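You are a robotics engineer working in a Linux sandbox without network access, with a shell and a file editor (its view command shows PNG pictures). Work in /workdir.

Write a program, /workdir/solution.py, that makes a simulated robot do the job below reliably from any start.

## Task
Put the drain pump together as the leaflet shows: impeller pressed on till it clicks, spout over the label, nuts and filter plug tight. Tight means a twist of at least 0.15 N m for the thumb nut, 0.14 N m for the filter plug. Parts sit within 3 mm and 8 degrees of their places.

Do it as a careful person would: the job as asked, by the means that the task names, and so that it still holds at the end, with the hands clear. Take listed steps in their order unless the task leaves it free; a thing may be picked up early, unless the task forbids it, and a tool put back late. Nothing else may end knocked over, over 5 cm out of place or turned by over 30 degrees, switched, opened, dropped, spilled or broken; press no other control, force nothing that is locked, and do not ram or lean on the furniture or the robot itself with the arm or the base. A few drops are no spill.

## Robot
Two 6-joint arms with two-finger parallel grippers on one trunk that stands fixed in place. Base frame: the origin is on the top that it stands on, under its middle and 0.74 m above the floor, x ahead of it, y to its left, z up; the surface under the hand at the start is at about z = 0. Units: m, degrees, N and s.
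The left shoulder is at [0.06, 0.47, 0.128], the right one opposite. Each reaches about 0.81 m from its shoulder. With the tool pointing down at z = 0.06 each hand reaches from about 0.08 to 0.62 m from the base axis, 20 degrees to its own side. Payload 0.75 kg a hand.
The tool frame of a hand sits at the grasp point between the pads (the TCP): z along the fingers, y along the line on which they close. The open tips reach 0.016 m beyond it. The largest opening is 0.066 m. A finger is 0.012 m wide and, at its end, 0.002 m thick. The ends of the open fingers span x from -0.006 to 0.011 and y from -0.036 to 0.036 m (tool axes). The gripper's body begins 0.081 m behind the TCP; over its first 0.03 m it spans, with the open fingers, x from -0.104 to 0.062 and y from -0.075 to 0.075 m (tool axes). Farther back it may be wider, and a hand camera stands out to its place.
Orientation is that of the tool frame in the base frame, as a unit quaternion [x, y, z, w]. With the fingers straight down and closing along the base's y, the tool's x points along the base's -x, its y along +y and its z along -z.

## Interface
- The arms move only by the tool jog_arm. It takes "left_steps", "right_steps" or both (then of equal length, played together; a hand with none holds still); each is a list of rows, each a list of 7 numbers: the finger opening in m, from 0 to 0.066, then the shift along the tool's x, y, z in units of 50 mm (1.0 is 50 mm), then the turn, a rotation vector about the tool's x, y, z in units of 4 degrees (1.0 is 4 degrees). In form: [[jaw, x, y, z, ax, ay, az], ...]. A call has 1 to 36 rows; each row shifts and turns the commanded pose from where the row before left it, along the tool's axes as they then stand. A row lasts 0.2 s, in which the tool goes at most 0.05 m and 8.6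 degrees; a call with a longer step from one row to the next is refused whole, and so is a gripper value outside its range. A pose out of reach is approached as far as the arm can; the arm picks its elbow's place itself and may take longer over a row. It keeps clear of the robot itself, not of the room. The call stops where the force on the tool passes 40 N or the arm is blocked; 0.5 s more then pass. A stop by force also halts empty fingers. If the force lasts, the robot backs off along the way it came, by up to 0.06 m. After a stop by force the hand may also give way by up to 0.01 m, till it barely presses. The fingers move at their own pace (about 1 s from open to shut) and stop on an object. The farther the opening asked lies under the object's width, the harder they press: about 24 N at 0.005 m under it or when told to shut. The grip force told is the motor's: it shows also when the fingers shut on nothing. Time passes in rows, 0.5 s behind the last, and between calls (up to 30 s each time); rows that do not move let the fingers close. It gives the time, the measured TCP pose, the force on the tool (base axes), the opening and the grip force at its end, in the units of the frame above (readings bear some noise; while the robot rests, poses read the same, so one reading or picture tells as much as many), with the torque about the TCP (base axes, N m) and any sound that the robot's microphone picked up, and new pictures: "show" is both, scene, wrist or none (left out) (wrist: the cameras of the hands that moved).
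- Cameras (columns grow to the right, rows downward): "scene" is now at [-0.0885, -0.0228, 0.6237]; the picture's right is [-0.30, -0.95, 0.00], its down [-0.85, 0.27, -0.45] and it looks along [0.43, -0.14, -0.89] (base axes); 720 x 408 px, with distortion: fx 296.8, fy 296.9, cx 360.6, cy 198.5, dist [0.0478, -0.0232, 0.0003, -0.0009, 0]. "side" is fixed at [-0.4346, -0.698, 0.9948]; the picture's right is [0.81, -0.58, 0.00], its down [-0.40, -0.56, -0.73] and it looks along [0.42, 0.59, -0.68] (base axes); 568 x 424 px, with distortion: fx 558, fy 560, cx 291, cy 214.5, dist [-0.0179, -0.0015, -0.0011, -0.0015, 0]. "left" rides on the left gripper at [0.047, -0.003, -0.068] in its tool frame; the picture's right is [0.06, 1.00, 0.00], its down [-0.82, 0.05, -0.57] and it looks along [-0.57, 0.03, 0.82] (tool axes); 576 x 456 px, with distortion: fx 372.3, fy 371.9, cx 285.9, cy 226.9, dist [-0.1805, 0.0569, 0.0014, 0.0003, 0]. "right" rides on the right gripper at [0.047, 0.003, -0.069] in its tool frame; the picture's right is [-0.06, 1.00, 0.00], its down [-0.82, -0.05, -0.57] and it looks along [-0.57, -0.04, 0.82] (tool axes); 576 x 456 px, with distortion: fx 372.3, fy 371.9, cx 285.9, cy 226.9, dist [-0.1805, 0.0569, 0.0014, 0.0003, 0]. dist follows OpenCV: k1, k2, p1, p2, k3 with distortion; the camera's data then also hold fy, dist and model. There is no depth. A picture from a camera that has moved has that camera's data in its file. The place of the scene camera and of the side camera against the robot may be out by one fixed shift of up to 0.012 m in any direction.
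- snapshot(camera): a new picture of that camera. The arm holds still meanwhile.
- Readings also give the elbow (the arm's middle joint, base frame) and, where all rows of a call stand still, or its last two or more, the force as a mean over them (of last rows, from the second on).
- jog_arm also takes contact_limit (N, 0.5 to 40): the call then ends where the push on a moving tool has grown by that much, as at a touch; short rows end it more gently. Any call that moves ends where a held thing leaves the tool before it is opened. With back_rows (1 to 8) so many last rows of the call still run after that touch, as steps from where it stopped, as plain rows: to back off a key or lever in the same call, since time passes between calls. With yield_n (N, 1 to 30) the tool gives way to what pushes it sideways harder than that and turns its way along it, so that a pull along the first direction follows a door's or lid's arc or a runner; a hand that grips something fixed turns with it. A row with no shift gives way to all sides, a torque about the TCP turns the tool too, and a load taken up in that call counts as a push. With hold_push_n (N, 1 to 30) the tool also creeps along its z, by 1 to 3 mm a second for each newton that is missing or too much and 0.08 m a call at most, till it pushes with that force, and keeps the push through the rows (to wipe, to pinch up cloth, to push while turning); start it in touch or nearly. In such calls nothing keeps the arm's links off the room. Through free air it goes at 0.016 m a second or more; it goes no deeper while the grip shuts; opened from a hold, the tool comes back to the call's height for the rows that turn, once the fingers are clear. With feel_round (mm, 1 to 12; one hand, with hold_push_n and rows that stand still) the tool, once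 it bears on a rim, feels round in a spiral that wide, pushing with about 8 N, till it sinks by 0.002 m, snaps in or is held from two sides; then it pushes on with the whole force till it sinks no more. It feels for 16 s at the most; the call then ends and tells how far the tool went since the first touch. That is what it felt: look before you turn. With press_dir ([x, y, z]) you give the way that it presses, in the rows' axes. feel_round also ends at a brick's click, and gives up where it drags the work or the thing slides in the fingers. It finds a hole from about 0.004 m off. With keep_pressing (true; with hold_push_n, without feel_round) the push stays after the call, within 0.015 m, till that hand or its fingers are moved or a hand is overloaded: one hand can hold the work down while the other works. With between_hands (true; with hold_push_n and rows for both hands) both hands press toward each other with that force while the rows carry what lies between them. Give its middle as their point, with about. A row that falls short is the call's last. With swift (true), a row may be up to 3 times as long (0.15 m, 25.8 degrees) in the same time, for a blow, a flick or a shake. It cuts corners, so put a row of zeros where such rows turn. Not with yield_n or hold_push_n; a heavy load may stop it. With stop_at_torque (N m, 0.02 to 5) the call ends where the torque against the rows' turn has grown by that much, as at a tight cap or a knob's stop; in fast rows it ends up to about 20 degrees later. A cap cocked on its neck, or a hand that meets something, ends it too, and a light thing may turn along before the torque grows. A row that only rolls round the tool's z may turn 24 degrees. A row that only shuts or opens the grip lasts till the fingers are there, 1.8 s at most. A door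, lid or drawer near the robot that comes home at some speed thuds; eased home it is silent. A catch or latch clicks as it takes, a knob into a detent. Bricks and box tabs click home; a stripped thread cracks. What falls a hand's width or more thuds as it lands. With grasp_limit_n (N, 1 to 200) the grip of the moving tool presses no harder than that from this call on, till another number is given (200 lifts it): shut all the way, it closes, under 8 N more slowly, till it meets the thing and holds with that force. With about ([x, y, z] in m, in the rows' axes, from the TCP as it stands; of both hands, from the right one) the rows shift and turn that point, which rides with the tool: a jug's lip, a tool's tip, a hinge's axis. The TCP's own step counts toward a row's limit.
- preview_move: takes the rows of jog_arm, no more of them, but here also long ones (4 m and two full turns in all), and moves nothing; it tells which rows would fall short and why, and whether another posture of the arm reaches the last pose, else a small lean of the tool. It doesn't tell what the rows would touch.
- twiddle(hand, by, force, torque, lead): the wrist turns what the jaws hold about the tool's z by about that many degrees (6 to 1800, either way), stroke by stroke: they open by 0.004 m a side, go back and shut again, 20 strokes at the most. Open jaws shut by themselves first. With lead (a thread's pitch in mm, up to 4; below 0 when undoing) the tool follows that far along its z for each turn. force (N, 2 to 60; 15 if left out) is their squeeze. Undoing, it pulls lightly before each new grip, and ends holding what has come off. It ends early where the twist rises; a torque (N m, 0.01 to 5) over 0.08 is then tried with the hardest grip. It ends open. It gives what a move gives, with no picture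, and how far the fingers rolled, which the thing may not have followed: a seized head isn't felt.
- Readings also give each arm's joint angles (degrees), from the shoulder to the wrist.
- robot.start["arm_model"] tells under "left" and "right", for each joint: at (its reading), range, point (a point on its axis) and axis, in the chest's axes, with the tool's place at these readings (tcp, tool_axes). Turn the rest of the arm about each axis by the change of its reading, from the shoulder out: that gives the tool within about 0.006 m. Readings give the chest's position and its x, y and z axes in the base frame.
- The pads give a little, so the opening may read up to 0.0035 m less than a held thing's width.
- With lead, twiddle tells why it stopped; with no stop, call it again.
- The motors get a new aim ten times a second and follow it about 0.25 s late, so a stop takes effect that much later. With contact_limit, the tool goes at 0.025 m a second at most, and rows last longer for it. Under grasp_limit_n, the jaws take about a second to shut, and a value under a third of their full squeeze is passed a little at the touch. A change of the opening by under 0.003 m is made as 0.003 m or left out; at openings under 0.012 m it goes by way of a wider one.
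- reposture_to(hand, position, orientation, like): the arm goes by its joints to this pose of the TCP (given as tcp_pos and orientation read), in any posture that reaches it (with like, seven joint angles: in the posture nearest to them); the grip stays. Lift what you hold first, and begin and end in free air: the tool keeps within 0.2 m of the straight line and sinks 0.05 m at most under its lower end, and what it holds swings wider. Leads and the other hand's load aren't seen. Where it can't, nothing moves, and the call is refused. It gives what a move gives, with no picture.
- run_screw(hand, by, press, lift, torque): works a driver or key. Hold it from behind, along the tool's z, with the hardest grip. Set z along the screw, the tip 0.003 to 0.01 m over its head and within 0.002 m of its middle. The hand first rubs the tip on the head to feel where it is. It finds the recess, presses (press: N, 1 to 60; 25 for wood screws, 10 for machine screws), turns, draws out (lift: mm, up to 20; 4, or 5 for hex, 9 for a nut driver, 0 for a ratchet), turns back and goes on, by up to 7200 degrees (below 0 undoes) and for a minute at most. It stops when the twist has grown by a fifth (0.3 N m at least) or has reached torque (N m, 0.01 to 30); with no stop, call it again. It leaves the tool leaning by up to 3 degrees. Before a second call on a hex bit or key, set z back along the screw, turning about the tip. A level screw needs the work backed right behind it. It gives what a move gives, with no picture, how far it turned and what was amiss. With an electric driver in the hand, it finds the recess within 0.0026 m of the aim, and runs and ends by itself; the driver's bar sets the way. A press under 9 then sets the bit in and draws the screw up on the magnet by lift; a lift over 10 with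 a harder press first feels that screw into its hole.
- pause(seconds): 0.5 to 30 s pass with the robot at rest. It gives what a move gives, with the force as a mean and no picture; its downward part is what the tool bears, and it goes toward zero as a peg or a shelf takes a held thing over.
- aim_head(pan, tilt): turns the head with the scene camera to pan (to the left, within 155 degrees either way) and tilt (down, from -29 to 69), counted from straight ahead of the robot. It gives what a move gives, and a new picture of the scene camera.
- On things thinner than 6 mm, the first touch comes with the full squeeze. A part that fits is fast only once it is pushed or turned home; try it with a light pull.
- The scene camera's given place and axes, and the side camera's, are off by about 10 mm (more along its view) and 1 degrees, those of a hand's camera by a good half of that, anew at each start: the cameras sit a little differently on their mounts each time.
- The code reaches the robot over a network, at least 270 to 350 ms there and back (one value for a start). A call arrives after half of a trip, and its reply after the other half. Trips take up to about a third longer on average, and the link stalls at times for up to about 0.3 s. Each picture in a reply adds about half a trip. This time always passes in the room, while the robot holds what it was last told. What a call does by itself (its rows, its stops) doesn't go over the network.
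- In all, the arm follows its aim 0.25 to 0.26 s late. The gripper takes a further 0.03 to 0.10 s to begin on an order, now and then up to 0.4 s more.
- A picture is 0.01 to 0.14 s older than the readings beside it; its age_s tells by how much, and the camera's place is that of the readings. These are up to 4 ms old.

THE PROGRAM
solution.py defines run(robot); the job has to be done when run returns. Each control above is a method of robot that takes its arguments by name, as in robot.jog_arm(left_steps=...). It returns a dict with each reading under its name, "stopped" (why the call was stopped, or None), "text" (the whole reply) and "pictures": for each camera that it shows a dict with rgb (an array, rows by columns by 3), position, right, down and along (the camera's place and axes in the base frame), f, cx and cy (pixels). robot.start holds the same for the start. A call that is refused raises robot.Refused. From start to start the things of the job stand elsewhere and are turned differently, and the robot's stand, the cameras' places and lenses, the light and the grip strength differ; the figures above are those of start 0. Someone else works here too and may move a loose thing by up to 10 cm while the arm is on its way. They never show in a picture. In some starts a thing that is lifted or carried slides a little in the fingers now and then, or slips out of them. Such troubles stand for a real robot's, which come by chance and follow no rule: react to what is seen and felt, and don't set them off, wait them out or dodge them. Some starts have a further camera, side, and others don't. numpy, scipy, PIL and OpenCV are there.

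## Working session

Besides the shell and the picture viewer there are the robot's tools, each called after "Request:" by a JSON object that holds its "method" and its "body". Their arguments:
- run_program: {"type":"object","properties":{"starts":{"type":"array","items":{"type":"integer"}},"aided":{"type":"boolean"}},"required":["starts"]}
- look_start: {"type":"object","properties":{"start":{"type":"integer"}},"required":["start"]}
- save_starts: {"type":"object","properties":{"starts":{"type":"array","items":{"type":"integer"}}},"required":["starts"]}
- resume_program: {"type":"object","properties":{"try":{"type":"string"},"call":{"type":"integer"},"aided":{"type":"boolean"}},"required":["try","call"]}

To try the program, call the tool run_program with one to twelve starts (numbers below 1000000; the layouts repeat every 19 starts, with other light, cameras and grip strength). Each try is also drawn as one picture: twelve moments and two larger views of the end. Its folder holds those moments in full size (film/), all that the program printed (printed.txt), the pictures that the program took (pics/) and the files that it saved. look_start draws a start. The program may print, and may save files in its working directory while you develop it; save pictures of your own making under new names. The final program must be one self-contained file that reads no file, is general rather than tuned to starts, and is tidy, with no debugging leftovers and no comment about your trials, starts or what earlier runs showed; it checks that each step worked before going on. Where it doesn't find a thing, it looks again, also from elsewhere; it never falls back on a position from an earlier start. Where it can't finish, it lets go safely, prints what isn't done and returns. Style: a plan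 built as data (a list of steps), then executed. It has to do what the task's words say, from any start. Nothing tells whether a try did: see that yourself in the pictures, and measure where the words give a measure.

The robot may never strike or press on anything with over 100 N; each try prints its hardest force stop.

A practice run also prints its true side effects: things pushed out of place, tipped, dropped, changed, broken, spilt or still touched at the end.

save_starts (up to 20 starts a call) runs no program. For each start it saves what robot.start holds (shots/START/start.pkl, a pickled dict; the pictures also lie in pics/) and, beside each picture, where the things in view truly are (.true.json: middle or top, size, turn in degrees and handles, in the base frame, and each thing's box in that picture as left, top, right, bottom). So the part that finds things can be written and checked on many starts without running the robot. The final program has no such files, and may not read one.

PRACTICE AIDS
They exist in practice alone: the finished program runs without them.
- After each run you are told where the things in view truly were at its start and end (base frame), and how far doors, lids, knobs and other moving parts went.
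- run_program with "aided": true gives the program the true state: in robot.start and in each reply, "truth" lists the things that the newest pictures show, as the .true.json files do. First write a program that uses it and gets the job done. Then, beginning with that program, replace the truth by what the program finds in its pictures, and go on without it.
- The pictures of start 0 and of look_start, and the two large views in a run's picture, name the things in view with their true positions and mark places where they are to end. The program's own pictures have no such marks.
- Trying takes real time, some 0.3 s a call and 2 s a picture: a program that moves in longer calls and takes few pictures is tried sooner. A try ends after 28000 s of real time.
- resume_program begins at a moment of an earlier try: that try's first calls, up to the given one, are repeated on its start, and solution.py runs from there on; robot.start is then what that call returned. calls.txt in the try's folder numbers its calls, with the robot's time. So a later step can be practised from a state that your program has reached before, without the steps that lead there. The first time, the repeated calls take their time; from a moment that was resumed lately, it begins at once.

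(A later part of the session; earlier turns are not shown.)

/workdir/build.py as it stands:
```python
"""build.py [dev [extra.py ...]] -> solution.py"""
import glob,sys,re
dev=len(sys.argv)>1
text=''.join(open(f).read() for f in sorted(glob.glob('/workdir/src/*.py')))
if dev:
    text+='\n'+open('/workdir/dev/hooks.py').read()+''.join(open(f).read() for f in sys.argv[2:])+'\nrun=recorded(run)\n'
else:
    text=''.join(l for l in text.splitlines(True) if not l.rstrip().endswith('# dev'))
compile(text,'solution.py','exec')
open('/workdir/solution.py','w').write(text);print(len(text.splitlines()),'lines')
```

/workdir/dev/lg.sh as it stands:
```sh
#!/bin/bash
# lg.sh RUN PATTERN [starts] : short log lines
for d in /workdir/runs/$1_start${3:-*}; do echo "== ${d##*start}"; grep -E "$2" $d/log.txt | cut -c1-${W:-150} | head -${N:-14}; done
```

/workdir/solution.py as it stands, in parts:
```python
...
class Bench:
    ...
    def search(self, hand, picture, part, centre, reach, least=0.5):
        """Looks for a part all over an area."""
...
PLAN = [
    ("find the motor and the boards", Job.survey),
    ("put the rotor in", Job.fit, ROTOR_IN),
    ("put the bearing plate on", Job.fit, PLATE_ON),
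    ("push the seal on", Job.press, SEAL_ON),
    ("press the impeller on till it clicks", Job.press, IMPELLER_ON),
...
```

```bash
cd /workdir && cat src/60_hand.py src/70_bench.py | grep -v '# dev$'
```

```text
DOWN = frame(axes=np.diag([-1.0, 1.0, -1.0]))
PINCH = frame((PAD, 0, TIP - 3))
SLACK = [0.7] * 3 + [0.2 * DEG] * 3


class Hand(Arm):
    """An arm in terms of where its tool truly is, as its camera has shown."""

    def __init__(self, link, belief, side):
        super().__init__(link, side)
        self.belief, self.inward = belief, -1 if side == "left" else 1
        self.names = self.offsets, self.slack, self.skew = [f"{side} {name}" for name in ("offsets", "slack", "skew")]
        belief.start(self.offsets, np.zeros(6), np.radians([1.5, 1, 1, 2.5, 2.5, 2.5]))
        belief.start(self.slack, np.zeros(6), SLACK)
        belief.start(self.skew, np.zeros(6), [5, 5, 8] + [0.5 * DEG] * 3)
        picture = Picture(link.reply["pictures"][side])
        self.given_mount = inverse(self.read_pose()) @ picture.camera
        self.load, self.hold, self.slip, self.guise = None, np.eye(4), f"{side} slip", f"{side} guise"
        self.quality = 0.0    # with which the load's shape last fitted a picture
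        link.listeners.append(self.update)

    def update(self):
        before, self.joints = self.joints, self.read_joints()
        self.belief.fade(self.slack, np.exp(-np.linalg.norm(self.joints - before) / (40 * DEG)), SLACK)

    def pose(self):
        return self.forward(self.joints + self.belief[self.offsets])[0] @ step(self.belief[self.slack])

    def mount(self):
        return self.given_mount @ step(self.belief[self.skew])

    def camera(self):
        return self.pose() @ self.mount()

    def held(self):
        """The pose of the load in the tool's frame."""
        return PINCH @ step(self.belief[self.slip]) @ inverse(PINCH) @ self.hold

    def take(self, part, hold):
        """Notes a new load. Its guise is the small error with which its shape fits the camera's pictures."""
        self.load, self.hold, self.quality = part, hold, 0.7
        part.lose()
        self.belief.start(self.slip, np.zeros(6), [0.7, 0.3, 0.6, 0.4 * DEG, 0.4 * DEG, 1.5 * DEG])
        tilt = 0.7 / max(part.shape.radius, part.shape.height)
        self.belief.start(self.guise, np.zeros(6), [0.25, 0.25, 0.4, tilt, tilt, 1e-3])

    def let_go(self):
        self.load.last = self.pose() @ self.held()
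        self.load = None

    def hull(self):
        """Points on the outside of the hand and its load, in the tool's frame."""
        points = hand_hull(max(self.jaw, self.opening()))
        return np.r_[points, carry(self.held(), skin(*self.load.shape.solids))] if self.load else points

    def foot(self):
        """The height of the load's foot."""
        return (self.pose() @ self.held())[2, 3]

    def lowest(self):
        """The height of the load's lowest point."""
        return carry(self.pose() @ self.held(), skin(*self.load.shape.solids))[:, 2].min()

    def tips(self):
        """The height of the fingertips."""
        return carry(self.pose(), (PAD, 0, TIP))[2]

    def vantage(self, point, distance, yaw=0.0, lean=0.0):
        """The pose from which the camera faces a point; a lean makes it look more steeply down."""
        pose = upright((0, 0, 0), yaw) @ frame(axes=rotation((0, lean, 0))) @ DOWN
        return shifted(pose, point - carry(pose @ self.given_mount, (0, 0, distance)))

    def opening(self):
        return 1000 * self.reading("grip_width")

    def path(self, poses):
        """The motors' angles for true poses of the tool."""
        offsets, back, path = self.belief[self.offsets], inverse(step(self.belief[self.slack])), [self.joints]
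        for pose in poses:
            path.append(self.solve(pose @ back, path[-1] + offsets) - offsets)
        return path[1:]

    def solves(self, pose):
        with suppress(Trouble):
            return bool(self.path([pose]))
        return False

    def reaches(self, *goals):
        """Whether the arm gets through these poses, and ends with room to spare in its joints."""
        with suppress(Trouble):
            path = self.path(self.route(goals, 60.0))
            return np.abs(self.limits.T - path[-1]).min() > 3 * DEG and self.can_follow(path)
        return False

    def route(self, goals, stride):
        return [pose for start, goal in zip((self.pose(), *goals), goals) for pose in line(start, goal, stride)]

    def move(self, *goals, stride=25.0, **options):
        self.follow(self.path(self.route(goals, stride)), **options)

    def relax(self):
        """Takes back the push on whatever the tool touches."""
        self.move(self.pose(), learn=False)

    def approach(self, goal, tolerance=0.5, tries=5):
        """Comes down onto a pose, each time from the same side, until it stands close enough."""
        aside = unit(np.cross(UP, goal[:3, 3] - self.points[0]))
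        for _ in range(tries):
            self.move(shifted(goal, 6 * UP + 2 * aside), stride=4)
            self.move(goal, stride=3)
            error = (self.pose() - goal)[:3, 3]
            if np.hypot(*error[:2]) < tolerance and abs(error[2]) < 1 + tolerance:
                break

    def rise(self, by, stride=8.0):
        self.move(shifted(self.pose(), by * UP), stride=stride, learn=False)

    def climb(self, height):
        """Goes up to a height; at the end of its reach, the arm also draws back toward the shoulder."""
        poses = [self.pose()]
        homeward = unit((self.points[0] - poses[0][:3, 3]) * (1, 1, 0))
        while len(poses) == 1 or poses[-1][2, 3] < height - 0.1:
            higher = [shifted(poses[-1], min(8, height - poses[-1][2, 3]) * UP + back * homeward) for back in range(0, 60, 6)]
            poses.append(next(filter(self.solves, higher), higher[0]))
        self.follow(self.path(poses[1:]), learn=False)

    def grip(self, opening, **options):
        self.jaw = opening
        self.send([self.aim], **options)

    def shut(self, force):
        """Closes the fingers, and waits till they have stopped."""
        before = np.inf
        while self.opening() < before - 0.7:
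            before = self.opening()
            self.grip(0, grasp_limit_n=force)

    def play(self, rows, **options):
        try:
            super().play(rows, **options)
        finally:
            self.feel_load()

    def feel_load(self):
        if self.load and self.opening() < 1.5:
            name = self.load.name
            self.let_go()
            raise Trouble(f"the {name} has slipped out of the fingers")

    def picture(self):
        """A picture of the hand's camera, with the fingers masked."""
        picture = self.link.picture(self.side)
        self.feel_load()
        self.mask(picture)
        picture.camera = self.camera()
        return picture

    def mask(self, picture):
        for shadow in finger_shadows(self.opening()):
            corners = picture.pixels(carry(inverse(self.mount()), shadow))
            cv2.fillPoly(picture.hidden, [corners.astype(np.int32)], 1.0)
        picture.hidden = cv2.dilate(picture.hidden, np.ones((7, 7)))

    def find_fingers(self, picture):
        """Learns how the camera sits on the hand."""
        picture.hidden[:] = 0
        edges = finger_outline(self.opening())
        expectation = self.belief.expect(lambda: inverse(self.mount()), [self.skew], 60)
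        match = locate(picture, lambda pose: edges, *expectation[:2])
        if match.quality > 0.6:
            self.belief.learn(expectation, match)
        self.mask(picture)
        return match.quality > 0.6


# ---------------------------------------------------------------- finding things

SLIDE = [1.5, 0.3, 2.5, 1 * DEG, 4 * DEG, 3 * DEG]    # how a load may shift in the fingers


class Thing:
    """A thing on the table or on its carrier."""

    def __init__(self, belief, name, shape):
        self.belief, self.name, self.shape = belief, name, shape
        self.known, self.carrier, self.axes = False, None, np.eye(3)
        self.turns = 0.0                 # by which it has been screwed down
        self.proof = 0.0                 # that the readings of its twist have given of its being tight
        self.first = self.last = None    # its poses when it was first and last lost sight of
        self.upset = False               # whether it may have fallen over
        self.brought = False             # whether it has left the fingers over its place

    def names(self):
        return [self.name] + (self.carrier.names() if self.carrier else [])

    def put(self, pose, across, up, yaw, tilt=0.0, carrier=None):
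        """Sets where the thing is, and how unsure that is in mm and degrees."""
        self.belief.start(self.name, [*pose[:3, 3], 0, 0, 0], np.sqrt(spread(across, across, up, tilt, yaw).diagonal()))
        self.known, self.carrier, self.axes = True, carrier, pose[:3, :3]

    def doubt(self, across, yaw):
        self.belief.loosen(self.name, [across, across, 0, 0, 0, yaw * DEG])

    def lose(self, last=None):
        self.last, self.known, self.carrier, self.turns = self.pose() if last is None else last, False, None, 0.0
        self.first = self.last if self.first is None else self.first

    def set_height(self, height):
        self.belief[self.name][2] = height

    def local(self):
        return frame(self.belief[self.name][:3], rotation(self.belief[self.name][3:]) @ self.axes)

    def pose(self):
        return self.carrier.pose() @ self.local() if self.carrier else self.local()

    def place(self):
        return self.pose()[:3, 3]

    def latest(self):
        """Its pose as last known; None if it has never been seen."""
        return self.pose() if self.known else self.last

    def stands(self):
        return tilt_of(self.pose()) < DEG


class Bench:
    """The things of the job, and what the cameras tell of them."""

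    def __init__(self, link, belief):
        self.link, self.belief = link, belief
        self.motor = Thing(belief, "motor", MOTOR)
        self.boards = {side: Thing(belief, f"{side} board", BOARD) for side in ("left", "right")}
        self.parts = {}

    def things(self):
        return [thing for thing in (self.motor, *self.parts.values()) if thing.known]

    def stands(self):
        """The stands on the boards, as solids and pose: they are where their parts were first found."""
        return [([part.shape.stand], frame((*(part.pose() if part.first is None else part.first)[:2, 3], BOARD_TOP)))
                for part in self.parts.values() if part.shape.stand and (part.known or part.first is not None)]

    def headroom(self):
        """A height that clears everything."""
        return 20 + max([STUD_TOP] + [thing.place()[2] + thing.shape.height for thing in self.things()])

    def ceiling(self, points):
        """The height at which each of these points clears what is known to lie below it."""
        heights = np.full(len(points), 38.0)
        for solids, pose in [(thing.shape.solids, thing.pose()) for thing in self.things()] + self.stands():
            for solid in solids:
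                outside = carry(pose, skin(solid))
                middle = (outside.min(0) + outside.max(0))[:2] / 2
                near = np.linalg.norm(points[:, :2] - middle, axis=1) < np.linalg.norm(outside[:, :2] - middle, axis=1).max() + 18
                heights[near] = np.maximum(heights[near], outside[:, 2].max() + 15)
        return heights

    def crowding(self, tool, opening):
        """How much the ground and the things are in the way of the hand. A stand right below it does not count."""
        hull = hand_hull(opening)
        points, pinch = carry(tool, hull), (tool @ PINCH)[:2, 3]
        others = [(thing.shape.solids, thing.pose()) for thing in self.things()]
        others += [(solids, pose) for solids, pose in self.stands() if np.linalg.norm(pose[:2, 3] - pinch) > solids[0].radius]
        room = points[:, 2] - self.ground(points) - 0.04 * np.linalg.norm(hull, axis=1)
        return 6 * max(1 - room.min(), 0) + sum(
            weight * solid.holds(carry(inverse(pose), points), margin).any()
            for solids, pose in others for solid in solids for margin, weight in ((0, 9), (2, 3), (5, 1)))

    def free_spot(self, side):
        """The spot of a board that is farthest from everything on it."""
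        taken = [(thing.place(), thing.shape.radius) for thing in self.things()]
        taken += [(pose[:3, 3], solids[0].radius) for solids, pose in self.stands()]
        spots = carry(self.boards[side].pose(), [(x, y, 0) for x in range(-60, 61, 20) for y in range(-60, 61, 20)])
        return max(spots, key=lambda spot: min(np.linalg.norm((spot - place)[:2]) - radius for place, radius in taken))

    def survey(self, picture):
        """Finds the boards and the motor in a picture of the scene camera."""
        def best(shape, centre, reach, gap, least):
            back = inverse(picture.camera)
            matches = [locate(picture, seen_as(shape.solids), back @ pose, spread(10, 10, 10, 1.2, 6), 3)
                       for pose in sweep(picture, picture.camera, shape, centre, reach, lambda spots: 0, gap)]
            poses = [picture.camera @ match.pose for match in sorted(matches, key=lambda match: -match.score)
                     if match.score > least]
            return [upright(pose[:3, 3] * (1, 1, 0), yaw_of(pose)) for pose in poses]

        boards = best(BOARD, (250, 0), 450, 5, 0.6)[:2]
        if len(boards) < 2:
            return False
        middle = (boards[0] + boards[1])[:2, 3] / 2
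        motors = best(MOTOR, middle, 100, 3, 0.48) or best(MOTOR, middle, 350, 3, 0.48)
        if not motors:
            return False
        self.motor.put(motors[0], 15, 0.3, 2)
        for board, pose in zip(self.boards.values(), sorted(boards, key=lambda pose: -pose[1, 3])):
            board.put(upright(pose[:3, 3], wrap(yaw_of(pose), BOARD.period)), 15, 0.3, 2)
        return True

    def screens(self, hand, thing):
        """What may hide a thing from the hand's camera."""
        back, place = inverse(hand.camera()), (hand.pose() if thing is hand.load else thing.pose())[:3, 3]
        near = [(other.shape.solids, back @ other.pose()) for other in self.things() if other is not thing
                and np.linalg.norm(other.place() - place) < other.shape.radius + thing.shape.radius + 50]
        near += [(solids, back @ pose) for solids, pose in self.stands() if np.linalg.norm(pose[:3, 3] - place) < 70]
        if thing is hand.load:
            near.append(([Fingers(hand.opening())], inverse(hand.mount())))
        elif hand.load:
            near.append((hand.load.shape.solids, inverse(hand.mount()) @ hand.held()))
        return near

    @staticmethod
    def in_view(hand, picture, thing):
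        return picture.shows(picture.pixels(carry(inverse(hand.camera()), thing.place()))[None])[0]

    def observe(self, hand, picture, thing, least=0.45):
        """Looks for a thing where it is expected, and learns from it if it is there."""
        expectation = self.belief.expect(lambda: inverse(hand.camera()) @ thing.pose(), hand.names + thing.names(),
                                         thing.shape.radius)
        outline = seen_as(thing.shape.solids, self.screens(hand, thing))
        match = locate(picture, outline, *expectation[:2])
        good = match.quality > least and match.seen > 0.12
        if good:
            self.belief.learn(expectation, match)
        return good

    def askew(self, hand, picture, thing, least):
        """How a thing lies shifted and tilted against its expected pose; None if it is not there."""
        prior, outline = inverse(hand.camera()) @ thing.pose(), seen_as(thing.shape.solids, self.screens(hand, thing))
        play = thing.shape.radius / 10
        match = locate(picture, outline, prior, spread(min(play, 2), min(play, 2), 2.5, min(2 * play, 4), 8 if thing.shape.period else 0.1))
        return unstep(inverse(prior) @ match.pose) if match.quality > least and match.seen > 0.12 else None

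    def track(self, hand, picture, thing):
        """Observes a loose thing that may have been nudged."""
        for across, yaw in ((0.3, 0.2), (3, 2), (10, 6)):
            thing.doubt(across, yaw if thing.shape.period or not thing.stands() else 0)
            if self.observe(hand, picture, thing, 0.45 if across < 1 else 0.52):
                return True
        return False

    def observe_load(self, hand, picture, least=0.35):
        """Sees how the load sits in the fingers, and whether it has slid there."""
        shape, picture = hand.load.shape, copy(picture)
        picture.hidden = np.zeros_like(picture.hidden)
        outline = seen_as(shape.solids, self.screens(hand, hand.load))

        def look(belief):
            hand.belief = belief
            expectation = belief.expect(lambda: inverse(hand.mount()) @ hand.held() @ step(belief[hand.guise]),
                                        [hand.skew, hand.slip, hand.guise], shape.radius)
            hand.belief = self.belief
            return expectation, locate(picture, outline, *expectation[:2])

        looser = deepcopy(self.belief)
        looser.loosen(hand.slip, SLIDE)
        (expectation, match), slid = look(self.belief), look(looser)
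        if match.quality < 0.72 * hand.quality and slid[1].score > match.score + 0.1 and slid[1].quality > least:
            self.belief.loosen(hand.slip, SLIDE)
            expectation, match = slid
        good = match.quality > least
        if good:
            self.belief.learn(expectation, match)
            hand.quality = match.quality
        return good

    def ground(self, spots):
        """The height at which a thing would lie at these spots."""
        levels = [(board, BOARD.solids[0]) for board in self.boards.values()]
        levels += [(self.motor, MOTOR_BASE), (self.motor, MOTOR_FLANGE)]
        height = np.zeros(np.shape(spots)[:-1])
        for thing, block in levels:
            if thing.known:
                over = (np.abs(carry(inverse(thing.pose()), spots)[..., :2]) < block.high[:2]).all(-1)
                height = np.maximum(height, over * block.high[2])
        return height

    def search(self, hand, picture, part, centre, reach, least=0.5):
        """Looks for a part all over an area."""
        camera, back, shape = hand.camera(), inverse(hand.camera()), part.shape
        lift, turn = np.mean(shape.rests), 8 if shape.period else 0.1

        def fitted(pose):
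            stand = [([shape.stand], back @ frame((*pose[:2, 3], BOARD_TOP)))] if shape.stand else []
            return locate(picture, seen_as(shape.solids, stand), back @ pose, spread(4, 4, 1 + lift, 0.7, turn), 3)

        def best(poses):
            matches = [fitted(pose) for pose in poses]
            match = max(matches, key=lambda match: match.score)
            pose = camera @ match.pose
            return match.score, np.array([*pose[:2, 3], self.ground(pose[:3, 3]) + lift]), yaw_of(pose)

        taken = [other for other in self.things() if other is not part and other.shape is shape]
        poses = [pose for pose in sweep(picture, camera, shape, centre, reach, lambda spots: self.ground(spots) + lift,
                                        max(3, shape.radius / 9))
                 if all(np.linalg.norm((pose[:3, 3] - other.place())[:2]) > shape.radius for other in taken)]
        if not poses:
            return False
        score, place, yaw = best(poses)
        if shape.period:
            score, place, yaw = best(upright(place, yaw + by) for by in np.arange(0, shape.period, 30 * DEG))
        if score < least:
            return False
        part.put(upright(place, yaw), 6, 0.5 + lift, turn)
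        part.known = self.observe(hand, picture, part)
        return part.known

    def outline_at(self, picture, shape, place):
        """The outline function of a shape at a place among the known things."""
        others = [(thing.shape.solids, thing.pose()) for thing in self.things()] + self.stands()
        return seen_as(shape.solids, [(solids, inverse(picture.camera) @ pose) for solids, pose in others
                                      if np.linalg.norm((pose[:3, 3] - place)[:2]) < 120])

    def vacant(self, spots, shape):
        """Which of these spots may be the middle of a part that is missing."""
        taken = TRUNK.holds(spots, 0) | EASEL.holds(carry(inverse(self.boards["left"].pose()), spots), -35)
        for thing in self.things():
            for solid in thing.shape.solids:
                taken |= solid.holds(carry(inverse(thing.pose()), spots), 9 if thing.shape is shape else -4.5)
        return ~taken

    def could_lie(self, shape, pose):
        """Whether a pose is one of a loose part: not sunk into the ground, nor in the place of another thing."""
        points = carry(pose, skin(*shape.solids))
        return np.mean(points[:, 2] < self.ground(points) - 5) < 0.12 and self.vacant(carry(pose, [shape.middle()]), shape)[0]

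    def glimpses(self, picture, part, centre):
        """The two likeliest poses of a part that may lie anyhow round a centre, each with its promise."""
        shape, found = part.shape, []
        ticks = np.arange(-220, 221, shape.girth / 3)
        spots = centre + np.array([(x, y, 0) for x in ticks for y in ticks])
        spots[:, 2] = self.ground(spots) + min(shape.middle()[2], shape.radius)
        spots = spots[self.vacant(spots, shape) & picture.shows(picture.pixels(carry(inverse(picture.camera), spots))[None])[0]]
        if not len(spots):
            return []
        near = centre if part.last is None else part.last[:3, 3]
        merits = picture.patches(shape, spots) - np.linalg.norm((spots - near)[:, :2], axis=1) / 1500
        while len(found) < 5 and len(spots):
            spot = spots[merits.argmax()]
            views = [(picture, self.outline_at(picture, shape, spot))]
            score, pose = tumble(views, shape, spot, 0.6 * shape.size(), self.ground(spot))
            found.append((score + merits.max() / 3 - 0.25 * (not self.could_lie(shape, pose)), pose))
            apart = np.linalg.norm((spots - spot)[:, :2], axis=1) > 1.6 * shape.girth
            spots, merits = spots[apart], merits[apart]
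        return sorted(found, key=lambda entry: -entry[0])[:2]

    def identify(self, pictures, part, guess):
        """Makes out from close pictures whether a part lies near a guessed pose, and how."""
        shape, ticks = part.shape, np.arange(-24, 25, 2.0)
        place = carry(guess, shape.middle())
        spots = place + np.array([(x, y, z) for x in ticks for y in ticks for z in ticks])
        merits = np.mean([picture.patches(shape, spots) for picture in pictures], axis=0)
        centre = spots[(merits * self.vacant(spots, shape) - np.linalg.norm(spots - place, axis=1) / 400).argmax()]
        views = [(picture, self.outline_at(picture, shape, centre)) for picture in pictures]
        score, pose = max(tumble(views, shape, centre, 0.5 * shape.size(), self.ground(centre)), fit_all(views, shape, guess),
                          key=lambda entry: entry[0] + self.could_lie(shape, entry[1]))
        middle = carry(pose, shape.middle())
        merit = np.mean([picture.patches(shape, middle[None]) for picture in pictures])
        if score < 0.38 or score + merit / 3 < 0.5 or not self.could_lie(shape, pose):
            return False
        pose = shifted(pose, np.clip(self.ground(middle) - carry(pose, skin(*shape.solids))[:, 2].min(), 0, 3) * UP)
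        if shape.reversible and tilt_of(pose) > 90 * DEG:
            pose = pose @ shifted(UNDERSIDE, shape.height * UP)
        if tilt_of(pose) < max(2.5 / shape.radius, 4 * DEG):
            part.put(upright(middle - shape.middle(), yaw_of(pose)), 2, 1.5, 3 if shape.period else 0.1)
        else:
            part.put(pose, 2, 2, 3, tilt=3)
        return True
```

```bash
cd /workdir && python3 - <<'E'
p='src/10_geometry.py'
s=open(p).read()
if not s.startswith('"""'):
    s='''"""Puts the drain pump together in the leaflet's order: rotor, bearing plate, seal, impeller, gasket,
housing, both thumb nuts, filter plug. The steps are listed in PLAN at the end of this file.

Things are found by fitting the edges of their shapes to the pictures. One Kalman filter holds their poses
together with the errors of the arms' readings and of the hands' cameras, so every look improves both.
Each step checks its result by sight, touch or sound. Where a check fails, it raises Trouble; the hand is
then taken clear and the step is tried again.

Lengths are in mm and angles in radians, unless said otherwise. A pose is a 4 x 4 matrix.
"""
'''+s
    open(p,'w').write(s)
E
python3 build.py && python3 - <<'E'
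import ast,re,collections
s=open('/workdir/solution.py').read()
t=ast.parse(s)
words=collections.Counter(re.findall(r'[A-Za-z_]\w*',re.sub(r'""".*?"""','',s,flags=re.S)))
for n in ast.walk(t):
    if isinstance(n,(ast.FunctionDef,ast.ClassDef)) and words[n.name]<2: print('unused def',n.name)
loads={n.id for n in ast.walk(t) if isinstance(n,ast.Name) and isinstance(n.ctx,ast.Load)}
attrs={n.attr for n in ast.walk(t) if isinstance(n,ast.Attribute) and isinstance(n.ctx,ast.Load)}
for n in ast.walk(t):
    if isinstance(n,ast.Name) and isinstance(n.ctx,ast.Store) and n.id not in loads and n.id not in attrs and n.id!='_': print('unused name',n.id,n.lineno)
    if isinstance(n,ast.Attribute) and isinstance(n.ctx,ast.Store) and n.attr not in attrs: print('unused attr',n.attr,n.lineno)
    if isinstance(n,ast.FunctionDef):
        l={m.id for m in ast.walk(n) if isinstance(m,ast.Name) and isinstance(m.ctx,ast.Load)}
        for a in n.args.args:
            if a.arg not in l and a.arg!='self': print('unused arg',n.name,a.arg)
        for m in ast.walk(n):
            if isinstance(m,ast.Name) and isinstance(m.ctx,ast.Store) and m.id not in l and m.id!='_': print('unused local',n.name,m.id)
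import builtins
defined={n.id for n in ast.walk(t) if isinstance(n,ast.Name) and isinstance(n.ctx,ast.Store)}|{n.name for n in ast.walk(t) if isinstance(n,(ast.FunctionDef,ast.ClassDef))}|{a.arg for n in ast.walk(t) if isinstance(n,ast.arguments) for a in n.args+[x for x in (n.vararg,n.kwarg) if x]}|{(a.asname or a.name) for n in ast.walk(t) if isinstance(n,(ast.Import,ast.ImportFrom)) for a in n.names}|{n.name for n in ast.walk(t) if isinstance(n,ast.ExceptHandler)}
print('undefined',loads-defined-set(dir(builtins)))
L=s.splitlines()
print('long',[(i+1,len(l)) for i,l in enumerate(L) if len(l)>130], 'over120',sum(len(l)>120 for l in L))
for i in range(len(L)-2):
    if not L[i] and not L[i+1] and (L[i+2].startswith(' ') or not L[i+2]): print('double blank',i+1)
print([l for l in L if re.search(r'note\(|truth|dev\b|open\(',l)])
E
W=220 N=12 dev/lg.sh 046 'TROUBLE' | grep -v '^==' | head; grep -n -B8 "TROUBLE" runs/046_start111/log.txt | cut -c1-200
```

```text
2079 lines
unused def __getitem__
unused arg holds margin
undefined set()
long [(520, 134), (598, 132), (1237, 140), (1735, 131), (1745, 138), (1820, 132)] over120 29
double blank 1795
[]
[442] TROUBLE run the right nut down the right nut has slipped out of the fingers
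[484] TROUBLE run the right nut down the right nut has slipped out of the fingers
[223] TROUBLE press the impeller on till it clicks the impeller is not where it was
[491] TROUBLE run the right nut down the right nut has slipped out of the fingers
[851] TROUBLE run the left nut down the left nut is not where it was
[718] TROUBLE run the left nut down the left nut has slipped out of the fingers
[430] TROUBLE put the housing on, its spout over the label the motor is not where it was
315-[423] see motor q 0.98 seen 0.29 d [ 0.15 -0.3  -0.41 -0.02 -0.02  0.02] 
316-[423] held housing q 0.62 0.62 score 0.58 0.58
317-[423]    slip [-0.    0.01 -0.11  0.01 -0.08  0.1 ] guise [ 0.    0.01  0.05 -0.06 -0.19 -0.  ]  
318-[423] enter load [ 0.16  0.53 81.24] tilt [-0.04  0.12] F [0.7, 0.9, 1.4] w 40.10 TRUE rel [-11.   0.] z [ 80. 146.] yaw -83.0 tilt 0
319-[424] lower 0 load [-0.32 -0.67 64.27] tilt [0.07 0.47] F [0.0, 1.2, 1.4] w 40.10 TRUE rel [-11.  -2.] z [ 62. 130.] yaw -83.0 tilt 1
320-[430] see motor q 0.43 seen 0.96 d [-0.34 -0.05 -0.04 -0.1  -0.09 -0.23] MISSED
321-[430] see motor q 0.43 seen 0.96 d [-0.34 -0.05 -0.04 -0.12 -0.11 -0.26] MISSED
322-[430] see motor q 0.43 seen 0.96 d [-0.35 -0.04 -0.01 -0.12 -0.11 -0.26] MISSED
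323:[430] TROUBLE put the housing on, its spout over the label the motor is not where it was
```

```bash
cd /workdir && python3 - <<'E'
import glob,re,collections
qs=collections.defaultdict(list)
for d in sorted(glob.glob('runs/04[356]_start*')):
    step=None;prev=None
    for l in open(d+'/log.txt'):
        m=re.search(r'=== step (\d+)',l)
        if m: step=int(m[1])
        m=re.search(r'see motor q (\S+) seen (\S+)',l)
        if m: qs[step].append((float(m[1]),float(m[2]),d[-3:]))
for k in sorted(qs): print(k,len(qs[k]),sorted(qs[k])[:7],'min seen',min(q[1] for q in qs[k]))
E
sed -n 323,345p runs/046_start111/log.txt | cut -c1-170
python3 - <<'E'
import glob,re,collections
qs=collections.defaultdict(list)
for d in sorted(glob.glob('/workdir/runs/046_start*')):
    step=None
    for l in open(d+'/log.txt'):
        m=re.search(r'=== step (\d+)',l)
        if m: step=int(m[1])
        m=re.search(r'askew (.*?) q (\S+)',l)
        if m: qs[m[1]].append(float(m[2]))
for k in qs: print(k,len(qs[k]),sorted(qs[k])[:8])
E
```

```text
1 375 [(0.37, 0.94, 't86'), (0.47, 0.1, 't48'), (0.55, 0.81, 't55'), (0.58, 0.98, 't55'), (0.59, 0.7, 't48'), (0.59, 0.76, 't48'), (0.59, 1.0, 't50')] min seen 0.02
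2 240 [(0.54, 0.42, 't82'), (0.56, 0.78, 't57'), (0.58, 0.49, '109'), (0.58, 0.6, '105'), (0.59, 0.8, 't57'), (0.6, 0.86, 't82'), (0.61, 0.74, 't93')] min seen 0.37
3 230 [(0.54, 0.7, 't93'), (0.57, 0.77, 't57'), (0.59, 0.68, 't93'), (0.61, 0.75, 't57'), (0.61, 0.75, 't93'), (0.61, 0.79, 't92'), (0.62, 0.7, 't93')] min seen 0.37
4 232 [(0.58, 0.77, 't57'), (0.59, 0.73, 't93'), (0.6, 0.76, 't53'), (0.6, 0.79, 't57'), (0.62, 0.73, 't93'), (0.62, 0.75, '105'), (0.62, 0.75, 't53')] min seen 0.39
5 200 [(0.55, 0.44, 't57'), (0.56, 0.45, 't92'), (0.57, 0.31, 't80'), (0.57, 0.33, '102'), (0.57, 0.36, 't95'), (0.57, 0.39, 't86'), (0.57, 0.41, 't86')] min seen 0.29
6 309 [(0.43, 0.96, '111'), (0.43, 0.96, '111'), (0.43, 0.96, '111'), (0.44, 1.0, '111'), (0.44, 1.0, '111'), (0.44, 1.0, '111'), (0.47, 0.91, '111')] min seen 0.21
7 410 [(0.5, 0.74, 't57'), (0.51, 0.72, 't95'), (0.52, 0.69, 't51'), (0.52, 0.73, 't95'), (0.53, 0.64, 't82'), (0.53, 0.65, 't51'), (0.53, 0.73, 't95')] min seen 0.57
8 728 [(0.0, 0.0, '101'), (0.0, 0.0, '101'), (0.0, 0.0, '101'), (0.0, 0.0, '108'), (0.0, 0.0, '108'), (0.0, 0.0, '108'), (0.0, 0.0, '109')] min seen 0.0
9 59 [(0.14, 0.76, 't84'), (0.57, 0.64, '100'), (0.57, 0.7, 't93'), (0.57, 0.7, 't93'), (0.58, 0.68, 't58'), (0.62, 0.69, '104'), (0.62, 0.69, 't86')] min seen 0.58
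10 166 [(0.44, 0.58, 't84'), (0.49, 0.64, 't93'), (0.51, 0.59, '107'), (0.51, 0.78, 't95'), (0.52, 0.67, 't51'), (0.53, 0.73, '100'), (0.54, 0.72, 't81')] min seen 0.48
11 165 [(0.54, 0.72, 't93'), (0.57, 0.87, 't93'), (0.59, 0.61, 't79'), (0.6, 0.71, '104'), (0.6, 0.75, 't93'), (0.61, 0.69, 't58'), (0.61, 0.74, 't50')] min seen 0.44
12 462 [(0.51, 0.47, '104'), (0.53, 0.55, '111'), (0.55, 0.48, '104'), (0.55, 0.52, 't58'), (0.56, 0.49, '104'), (0.56, 0.51, 't58'), (0.56, 0.53, 't58')] min seen 0.47
13 48 [(0.54, 0.47, 't79'), (0.57, 0.47, '104'), (0.59, 0.47, 't79'), (0.6, 0.49, '104'), (0.6, 0.51, 't93'), (0.61, 0.54, 't81'), (0.62, 0.51, 't93')] min seen 0.47
[430] TROUBLE put the housing on, its spout over the label the motor is not where it was
[440] fingers right 0.98 [-1.41  3.51  8.06]
[440] see motor q 0.49 seen 1.00 d [-0.23  0.58 -0.57  0.18  0.15  0.15] 
[444] fingers right 0.99 [-1.42  3.52  8.06]
[444] see motor q 0.44 seen 1.00 d [-0.33  0.9  -0.05  0.14  0.04 -0.13] MISSED
[444] see motor q 0.44 seen 1.00 d [-0.31  0.91 -0.07  0.13  0.04 -0.17] MISSED
[444] see motor q 0.44 seen 1.00 d [-0.31  0.92 -0.06  0.12  0.04 -0.17] MISSED
[444] search motor ['0.26@[291. 117.]', '0.23@[228. 147.]', '0.21@[316. 172.]', '0.15@[122. -46.]']
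[444] search motor ['0.26@[291. 115.]', '0.23@[291. 115.]', '0.14@[292. 116.]', '0.12@[291. 116.]']
[448] fingers right 0.95 [-1.42  3.5   8.05]
[448] see motor q 0.52 seen 0.99 d [ 0.3  -0.5  -0.38 -0.13 -0.09 -0.12] 
[452] fingers right 0.95 [-1.42  3.49  8.06]
[452] see motor q 0.50 seen 0.99 d [ 0.26 -0.08 -0.17 -0.    0.08 -0.  ] 
[455] see motor q 0.47 seen 0.91 d [-0.42 -0.18  0.03 -0.09 -0.   -0.25] 
[455] askew housing q 0.61 seen 0.96
[455] placed housing [-0.38 -0.7  -0.58 -0.22 -0.05  0.35] TRUE rel [-11.  -2.] z [ 62. 128.] yaw -83.0 tilt 0
[455] see housing q 0.61 seen 0.96 d [-0.4  -0.65 -0.6  -0.12 -0.01  0.39] 
[455] === step 7 call 455 t 741.60
[459] see right board q 0.95 seen 0.88 d [ 0.12  0.26  1.16  0.05 -0.08  0.08] 
[459] see left nut q 0.68 seen 1.00 d [ 0.53 -1.   -3.34  0.04 -0.07 -0.  ] 
[459] see filter plug q 0.77 seen 1.00 d [ 0.16  0.07 -0.2   0.    0.05 -0.  ] 
[459] see right nut q 0.77 seen 1.00 d [ 0.24 -0.09 -2.69 -0.21 -0.34 -0.  ] 
[460] stance 0 of 807 cost 0.00 crowding 1 at [ 125.38 -250.97   30.6 ] z [ 0.  0. -1.] x [-1.  0.  0.]
rotor 12 [0.64, 0.65, 0.68, 0.68, 0.69, 0.69, 0.71, 0.71]
bearing plate 14 [0.73, 0.79, 0.8, 0.8, 0.83, 0.85, 0.85, 0.85]
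seal 12 [0.81, 0.82, 0.82, 0.83, 0.83, 0.84, 0.85, 0.85]
impeller 12 [0.53, 0.55, 0.56, 0.59, 0.61, 0.61, 0.62, 0.62]
gasket 13 [0.6, 0.63, 0.67, 0.68, 0.73, 0.73, 0.74, 0.77]
housing 12 [0.54, 0.57, 0.59, 0.59, 0.59, 0.6, 0.6, 0.61]
right nut 24 [0.59, 0.62, 0.62, 0.62, 0.62, 0.63, 0.64, 0.65]
left nut 24 [0.62, 0.63, 0.63, 0.65, 0.65, 0.66, 0.67, 0.67]
filter plug 24 [0.64, 0.65, 0.65, 0.65, 0.66, 0.66, 0.67, 0.67]
```

```bash
cd /workdir && cat dev/sub.py; grep -n '.\{121,\}' src/*.py | grep -v '# dev$' | sed 's/^src\///'
```

```text
def sub(path,old,new,count=1):
    path='/workdir/'+path if not path.startswith('/') else path
    s=open(path).read();assert s.count(old)>=1,(path,old);open(path,'w').write(s.replace(old,new,count))
V='/workdir/src/20_vision.py';T='/workdir/src/30_things.py';B='/workdir/src/70_bench.py';H='/workdir/src/60_hand.py';A='/workdir/src/50_arm.py';J='/workdir/src/80_job.py';G='/workdir/src/10_geometry.py'
def cut(path,a,b,new):
    s=open(path).read();assert s.count(a)==1,(a,s.count(a));i=s.index(a);j=s.index(b,i);open(path,'w').write(s[:i]+new+s[j:])
20_vision.py:339:            draws = distinct(brood[np.arange(len(draws)), merits.argmax(1)], merits.max(1), 0.6 * width, len(draws) * 3 // 5 + 1)
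20_vision.py:412:            scores = scores + picture.scores(edges, back @ poses, max(blur * picture.focal[0] / carry(back, centre)[2], 2))
20_vision.py:416:    poses = [pose for pose in poses if carry(pose, skin(*shape.solids))[:, 2].min() > min(floor, centre[2] - shape.size()) - 2 * play]
20_vision.py:419:        sixes = random.normal(size=(100 * len(views), 6)) @ np.sqrt(spread(shift, shift, shift, turn, turn * bool(shape.period)))
20_vision.py:425:        if len(starts) < 4 and all(np.abs((pose - other)[:3, 0 if shape.period else 2:3]).max() > 0.45 for other in starts):
30_things.py:53:ROTOR = Shape([Tube(9.85, 0, 30, "dark", face="light"), Tube(4.0, 30, 58.5, "any", weight=0.5), Spot(2.9, 60, cue="any", weight=3)],
30_things.py:60:                 + [Placed(Block((8.5, -1.29, 2), (19, 1.29, 11.3), "yellow", pitch=2.2), upright((0, 0, 0), k * 90 * DEG))
30_things.py:104:        return np.min([up, x + 1.15 + 0.35 * up, 8.8 + 0.2 * up - x, y - 0.1 * up, 1.6 + 0.44 * up - y], axis=0) > -margin
50_arm.py:62:        return frame(1000 * np.array(self.reading("tcp_pos")), Rotation.from_quat(self.reading("orientation")).as_matrix())
50_arm.py:104:                raise Trouble(reply["stopped"]) if reply["stopped"] else FellShort(f"the {self.side} arm has fallen short")
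60_hand.py:126:            higher = [shifted(poses[-1], min(8, height - poses[-1][2, 3]) * UP + back * homeward) for back in range(0, 60, 6)]
70_bench.py:83:                near = np.linalg.norm(points[:, :2] - middle, axis=1) < np.linalg.norm(outside[:, :2] - middle, axis=1).max() + 18
70_bench.py:92:        others += [(solids, pose) for solids, pose in self.stands() if np.linalg.norm(pose[:2, 3] - pinch) > solids[0].radius]
70_bench.py:161:        match = locate(picture, outline, prior, spread(min(play, 2), min(play, 2), 2.5, min(2 * play, 4), 8 if thing.shape.period else 0.1))
70_bench.py:261:        return np.mean(points[:, 2] < self.ground(points) - 5) < 0.12 and self.vacant(carry(pose, [shape.middle()]), shape)[0]
70_bench.py:269:        spots = spots[self.vacant(spots, shape) & picture.shows(picture.pixels(carry(inverse(picture.camera), spots))[None])[0]]
70_bench.py:292:        score, pose = max(tumble(views, shape, centre, 0.5 * shape.size(), self.ground(centre)), fit_all(views, shape, guess),
80_job.py:48:    nudge: tuple              # opening, height and distance from the axis of fingertips that touch it where it has caught
80_job.py:149:        ranked = sorted(stances, key=lambda stance: stance.cost + self.bench.crowding(stance.tool, stance.opening) + self.whim(4))
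80_job.py:150:        best = next((stance for stance in ranked[:200] if self.within_reach(stance.tool @ frame((0, 0, -70)), stance.tool)), None)
80_job.py:199:        for yaw, lean, distance in ((60, 15, 220), (90, 0, 190), (20, 25, 190), (20, 0, 190), (60, 0, 290), (0, 0, 290)):
80_job.py:322:        anchor = min((self.motor, self.bench.boards[hand.side]), key=lambda thing: np.linalg.norm(thing.place() - part.place()))
80_job.py:364:        shift = (*(spot - carry(load, shape.middle()))[:2], self.bench.ground(spot) - carry(load, skin(*shape.solids))[:, 2].min())
80_job.py:365:        return Stance(shifted(tool, shift), round(hand.opening()) + 10, cost + tilt_of(load) / (8 * DEG) + abs(yaw) / 120)
80_job.py:374:        spots = [np.array([self.motor.place()[0] + way * x, y, 0]) for way, x, y in product((1, -1), (100, 110, 120), range(-40, 41, 10))]
80_job.py:376:                if spot[0] > 75 and all(np.linalg.norm((spot - hand.points[0])[:2]) < 548 for hand in self.hands.values())
80_job.py:456:            hand.move(self.over(fitting, max(before - (3 if push else 16), fitting.drop - 0.5)), stride=1.5, learn=False, push=push)
80_job.py:577:        place = carry(self.motor.pose(), (*fitting.at, fitting.foot(self.parts[fitting.name].turns) + thread.height + up))
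80_job.py:674:    Fitting("gasket", GASKET, "left", "left", Grip(1.8, 7.4, force=20, aside=30.8), 63, 63, 55.6, yaw=-90 * DEG, lean=3 * DEG,
```

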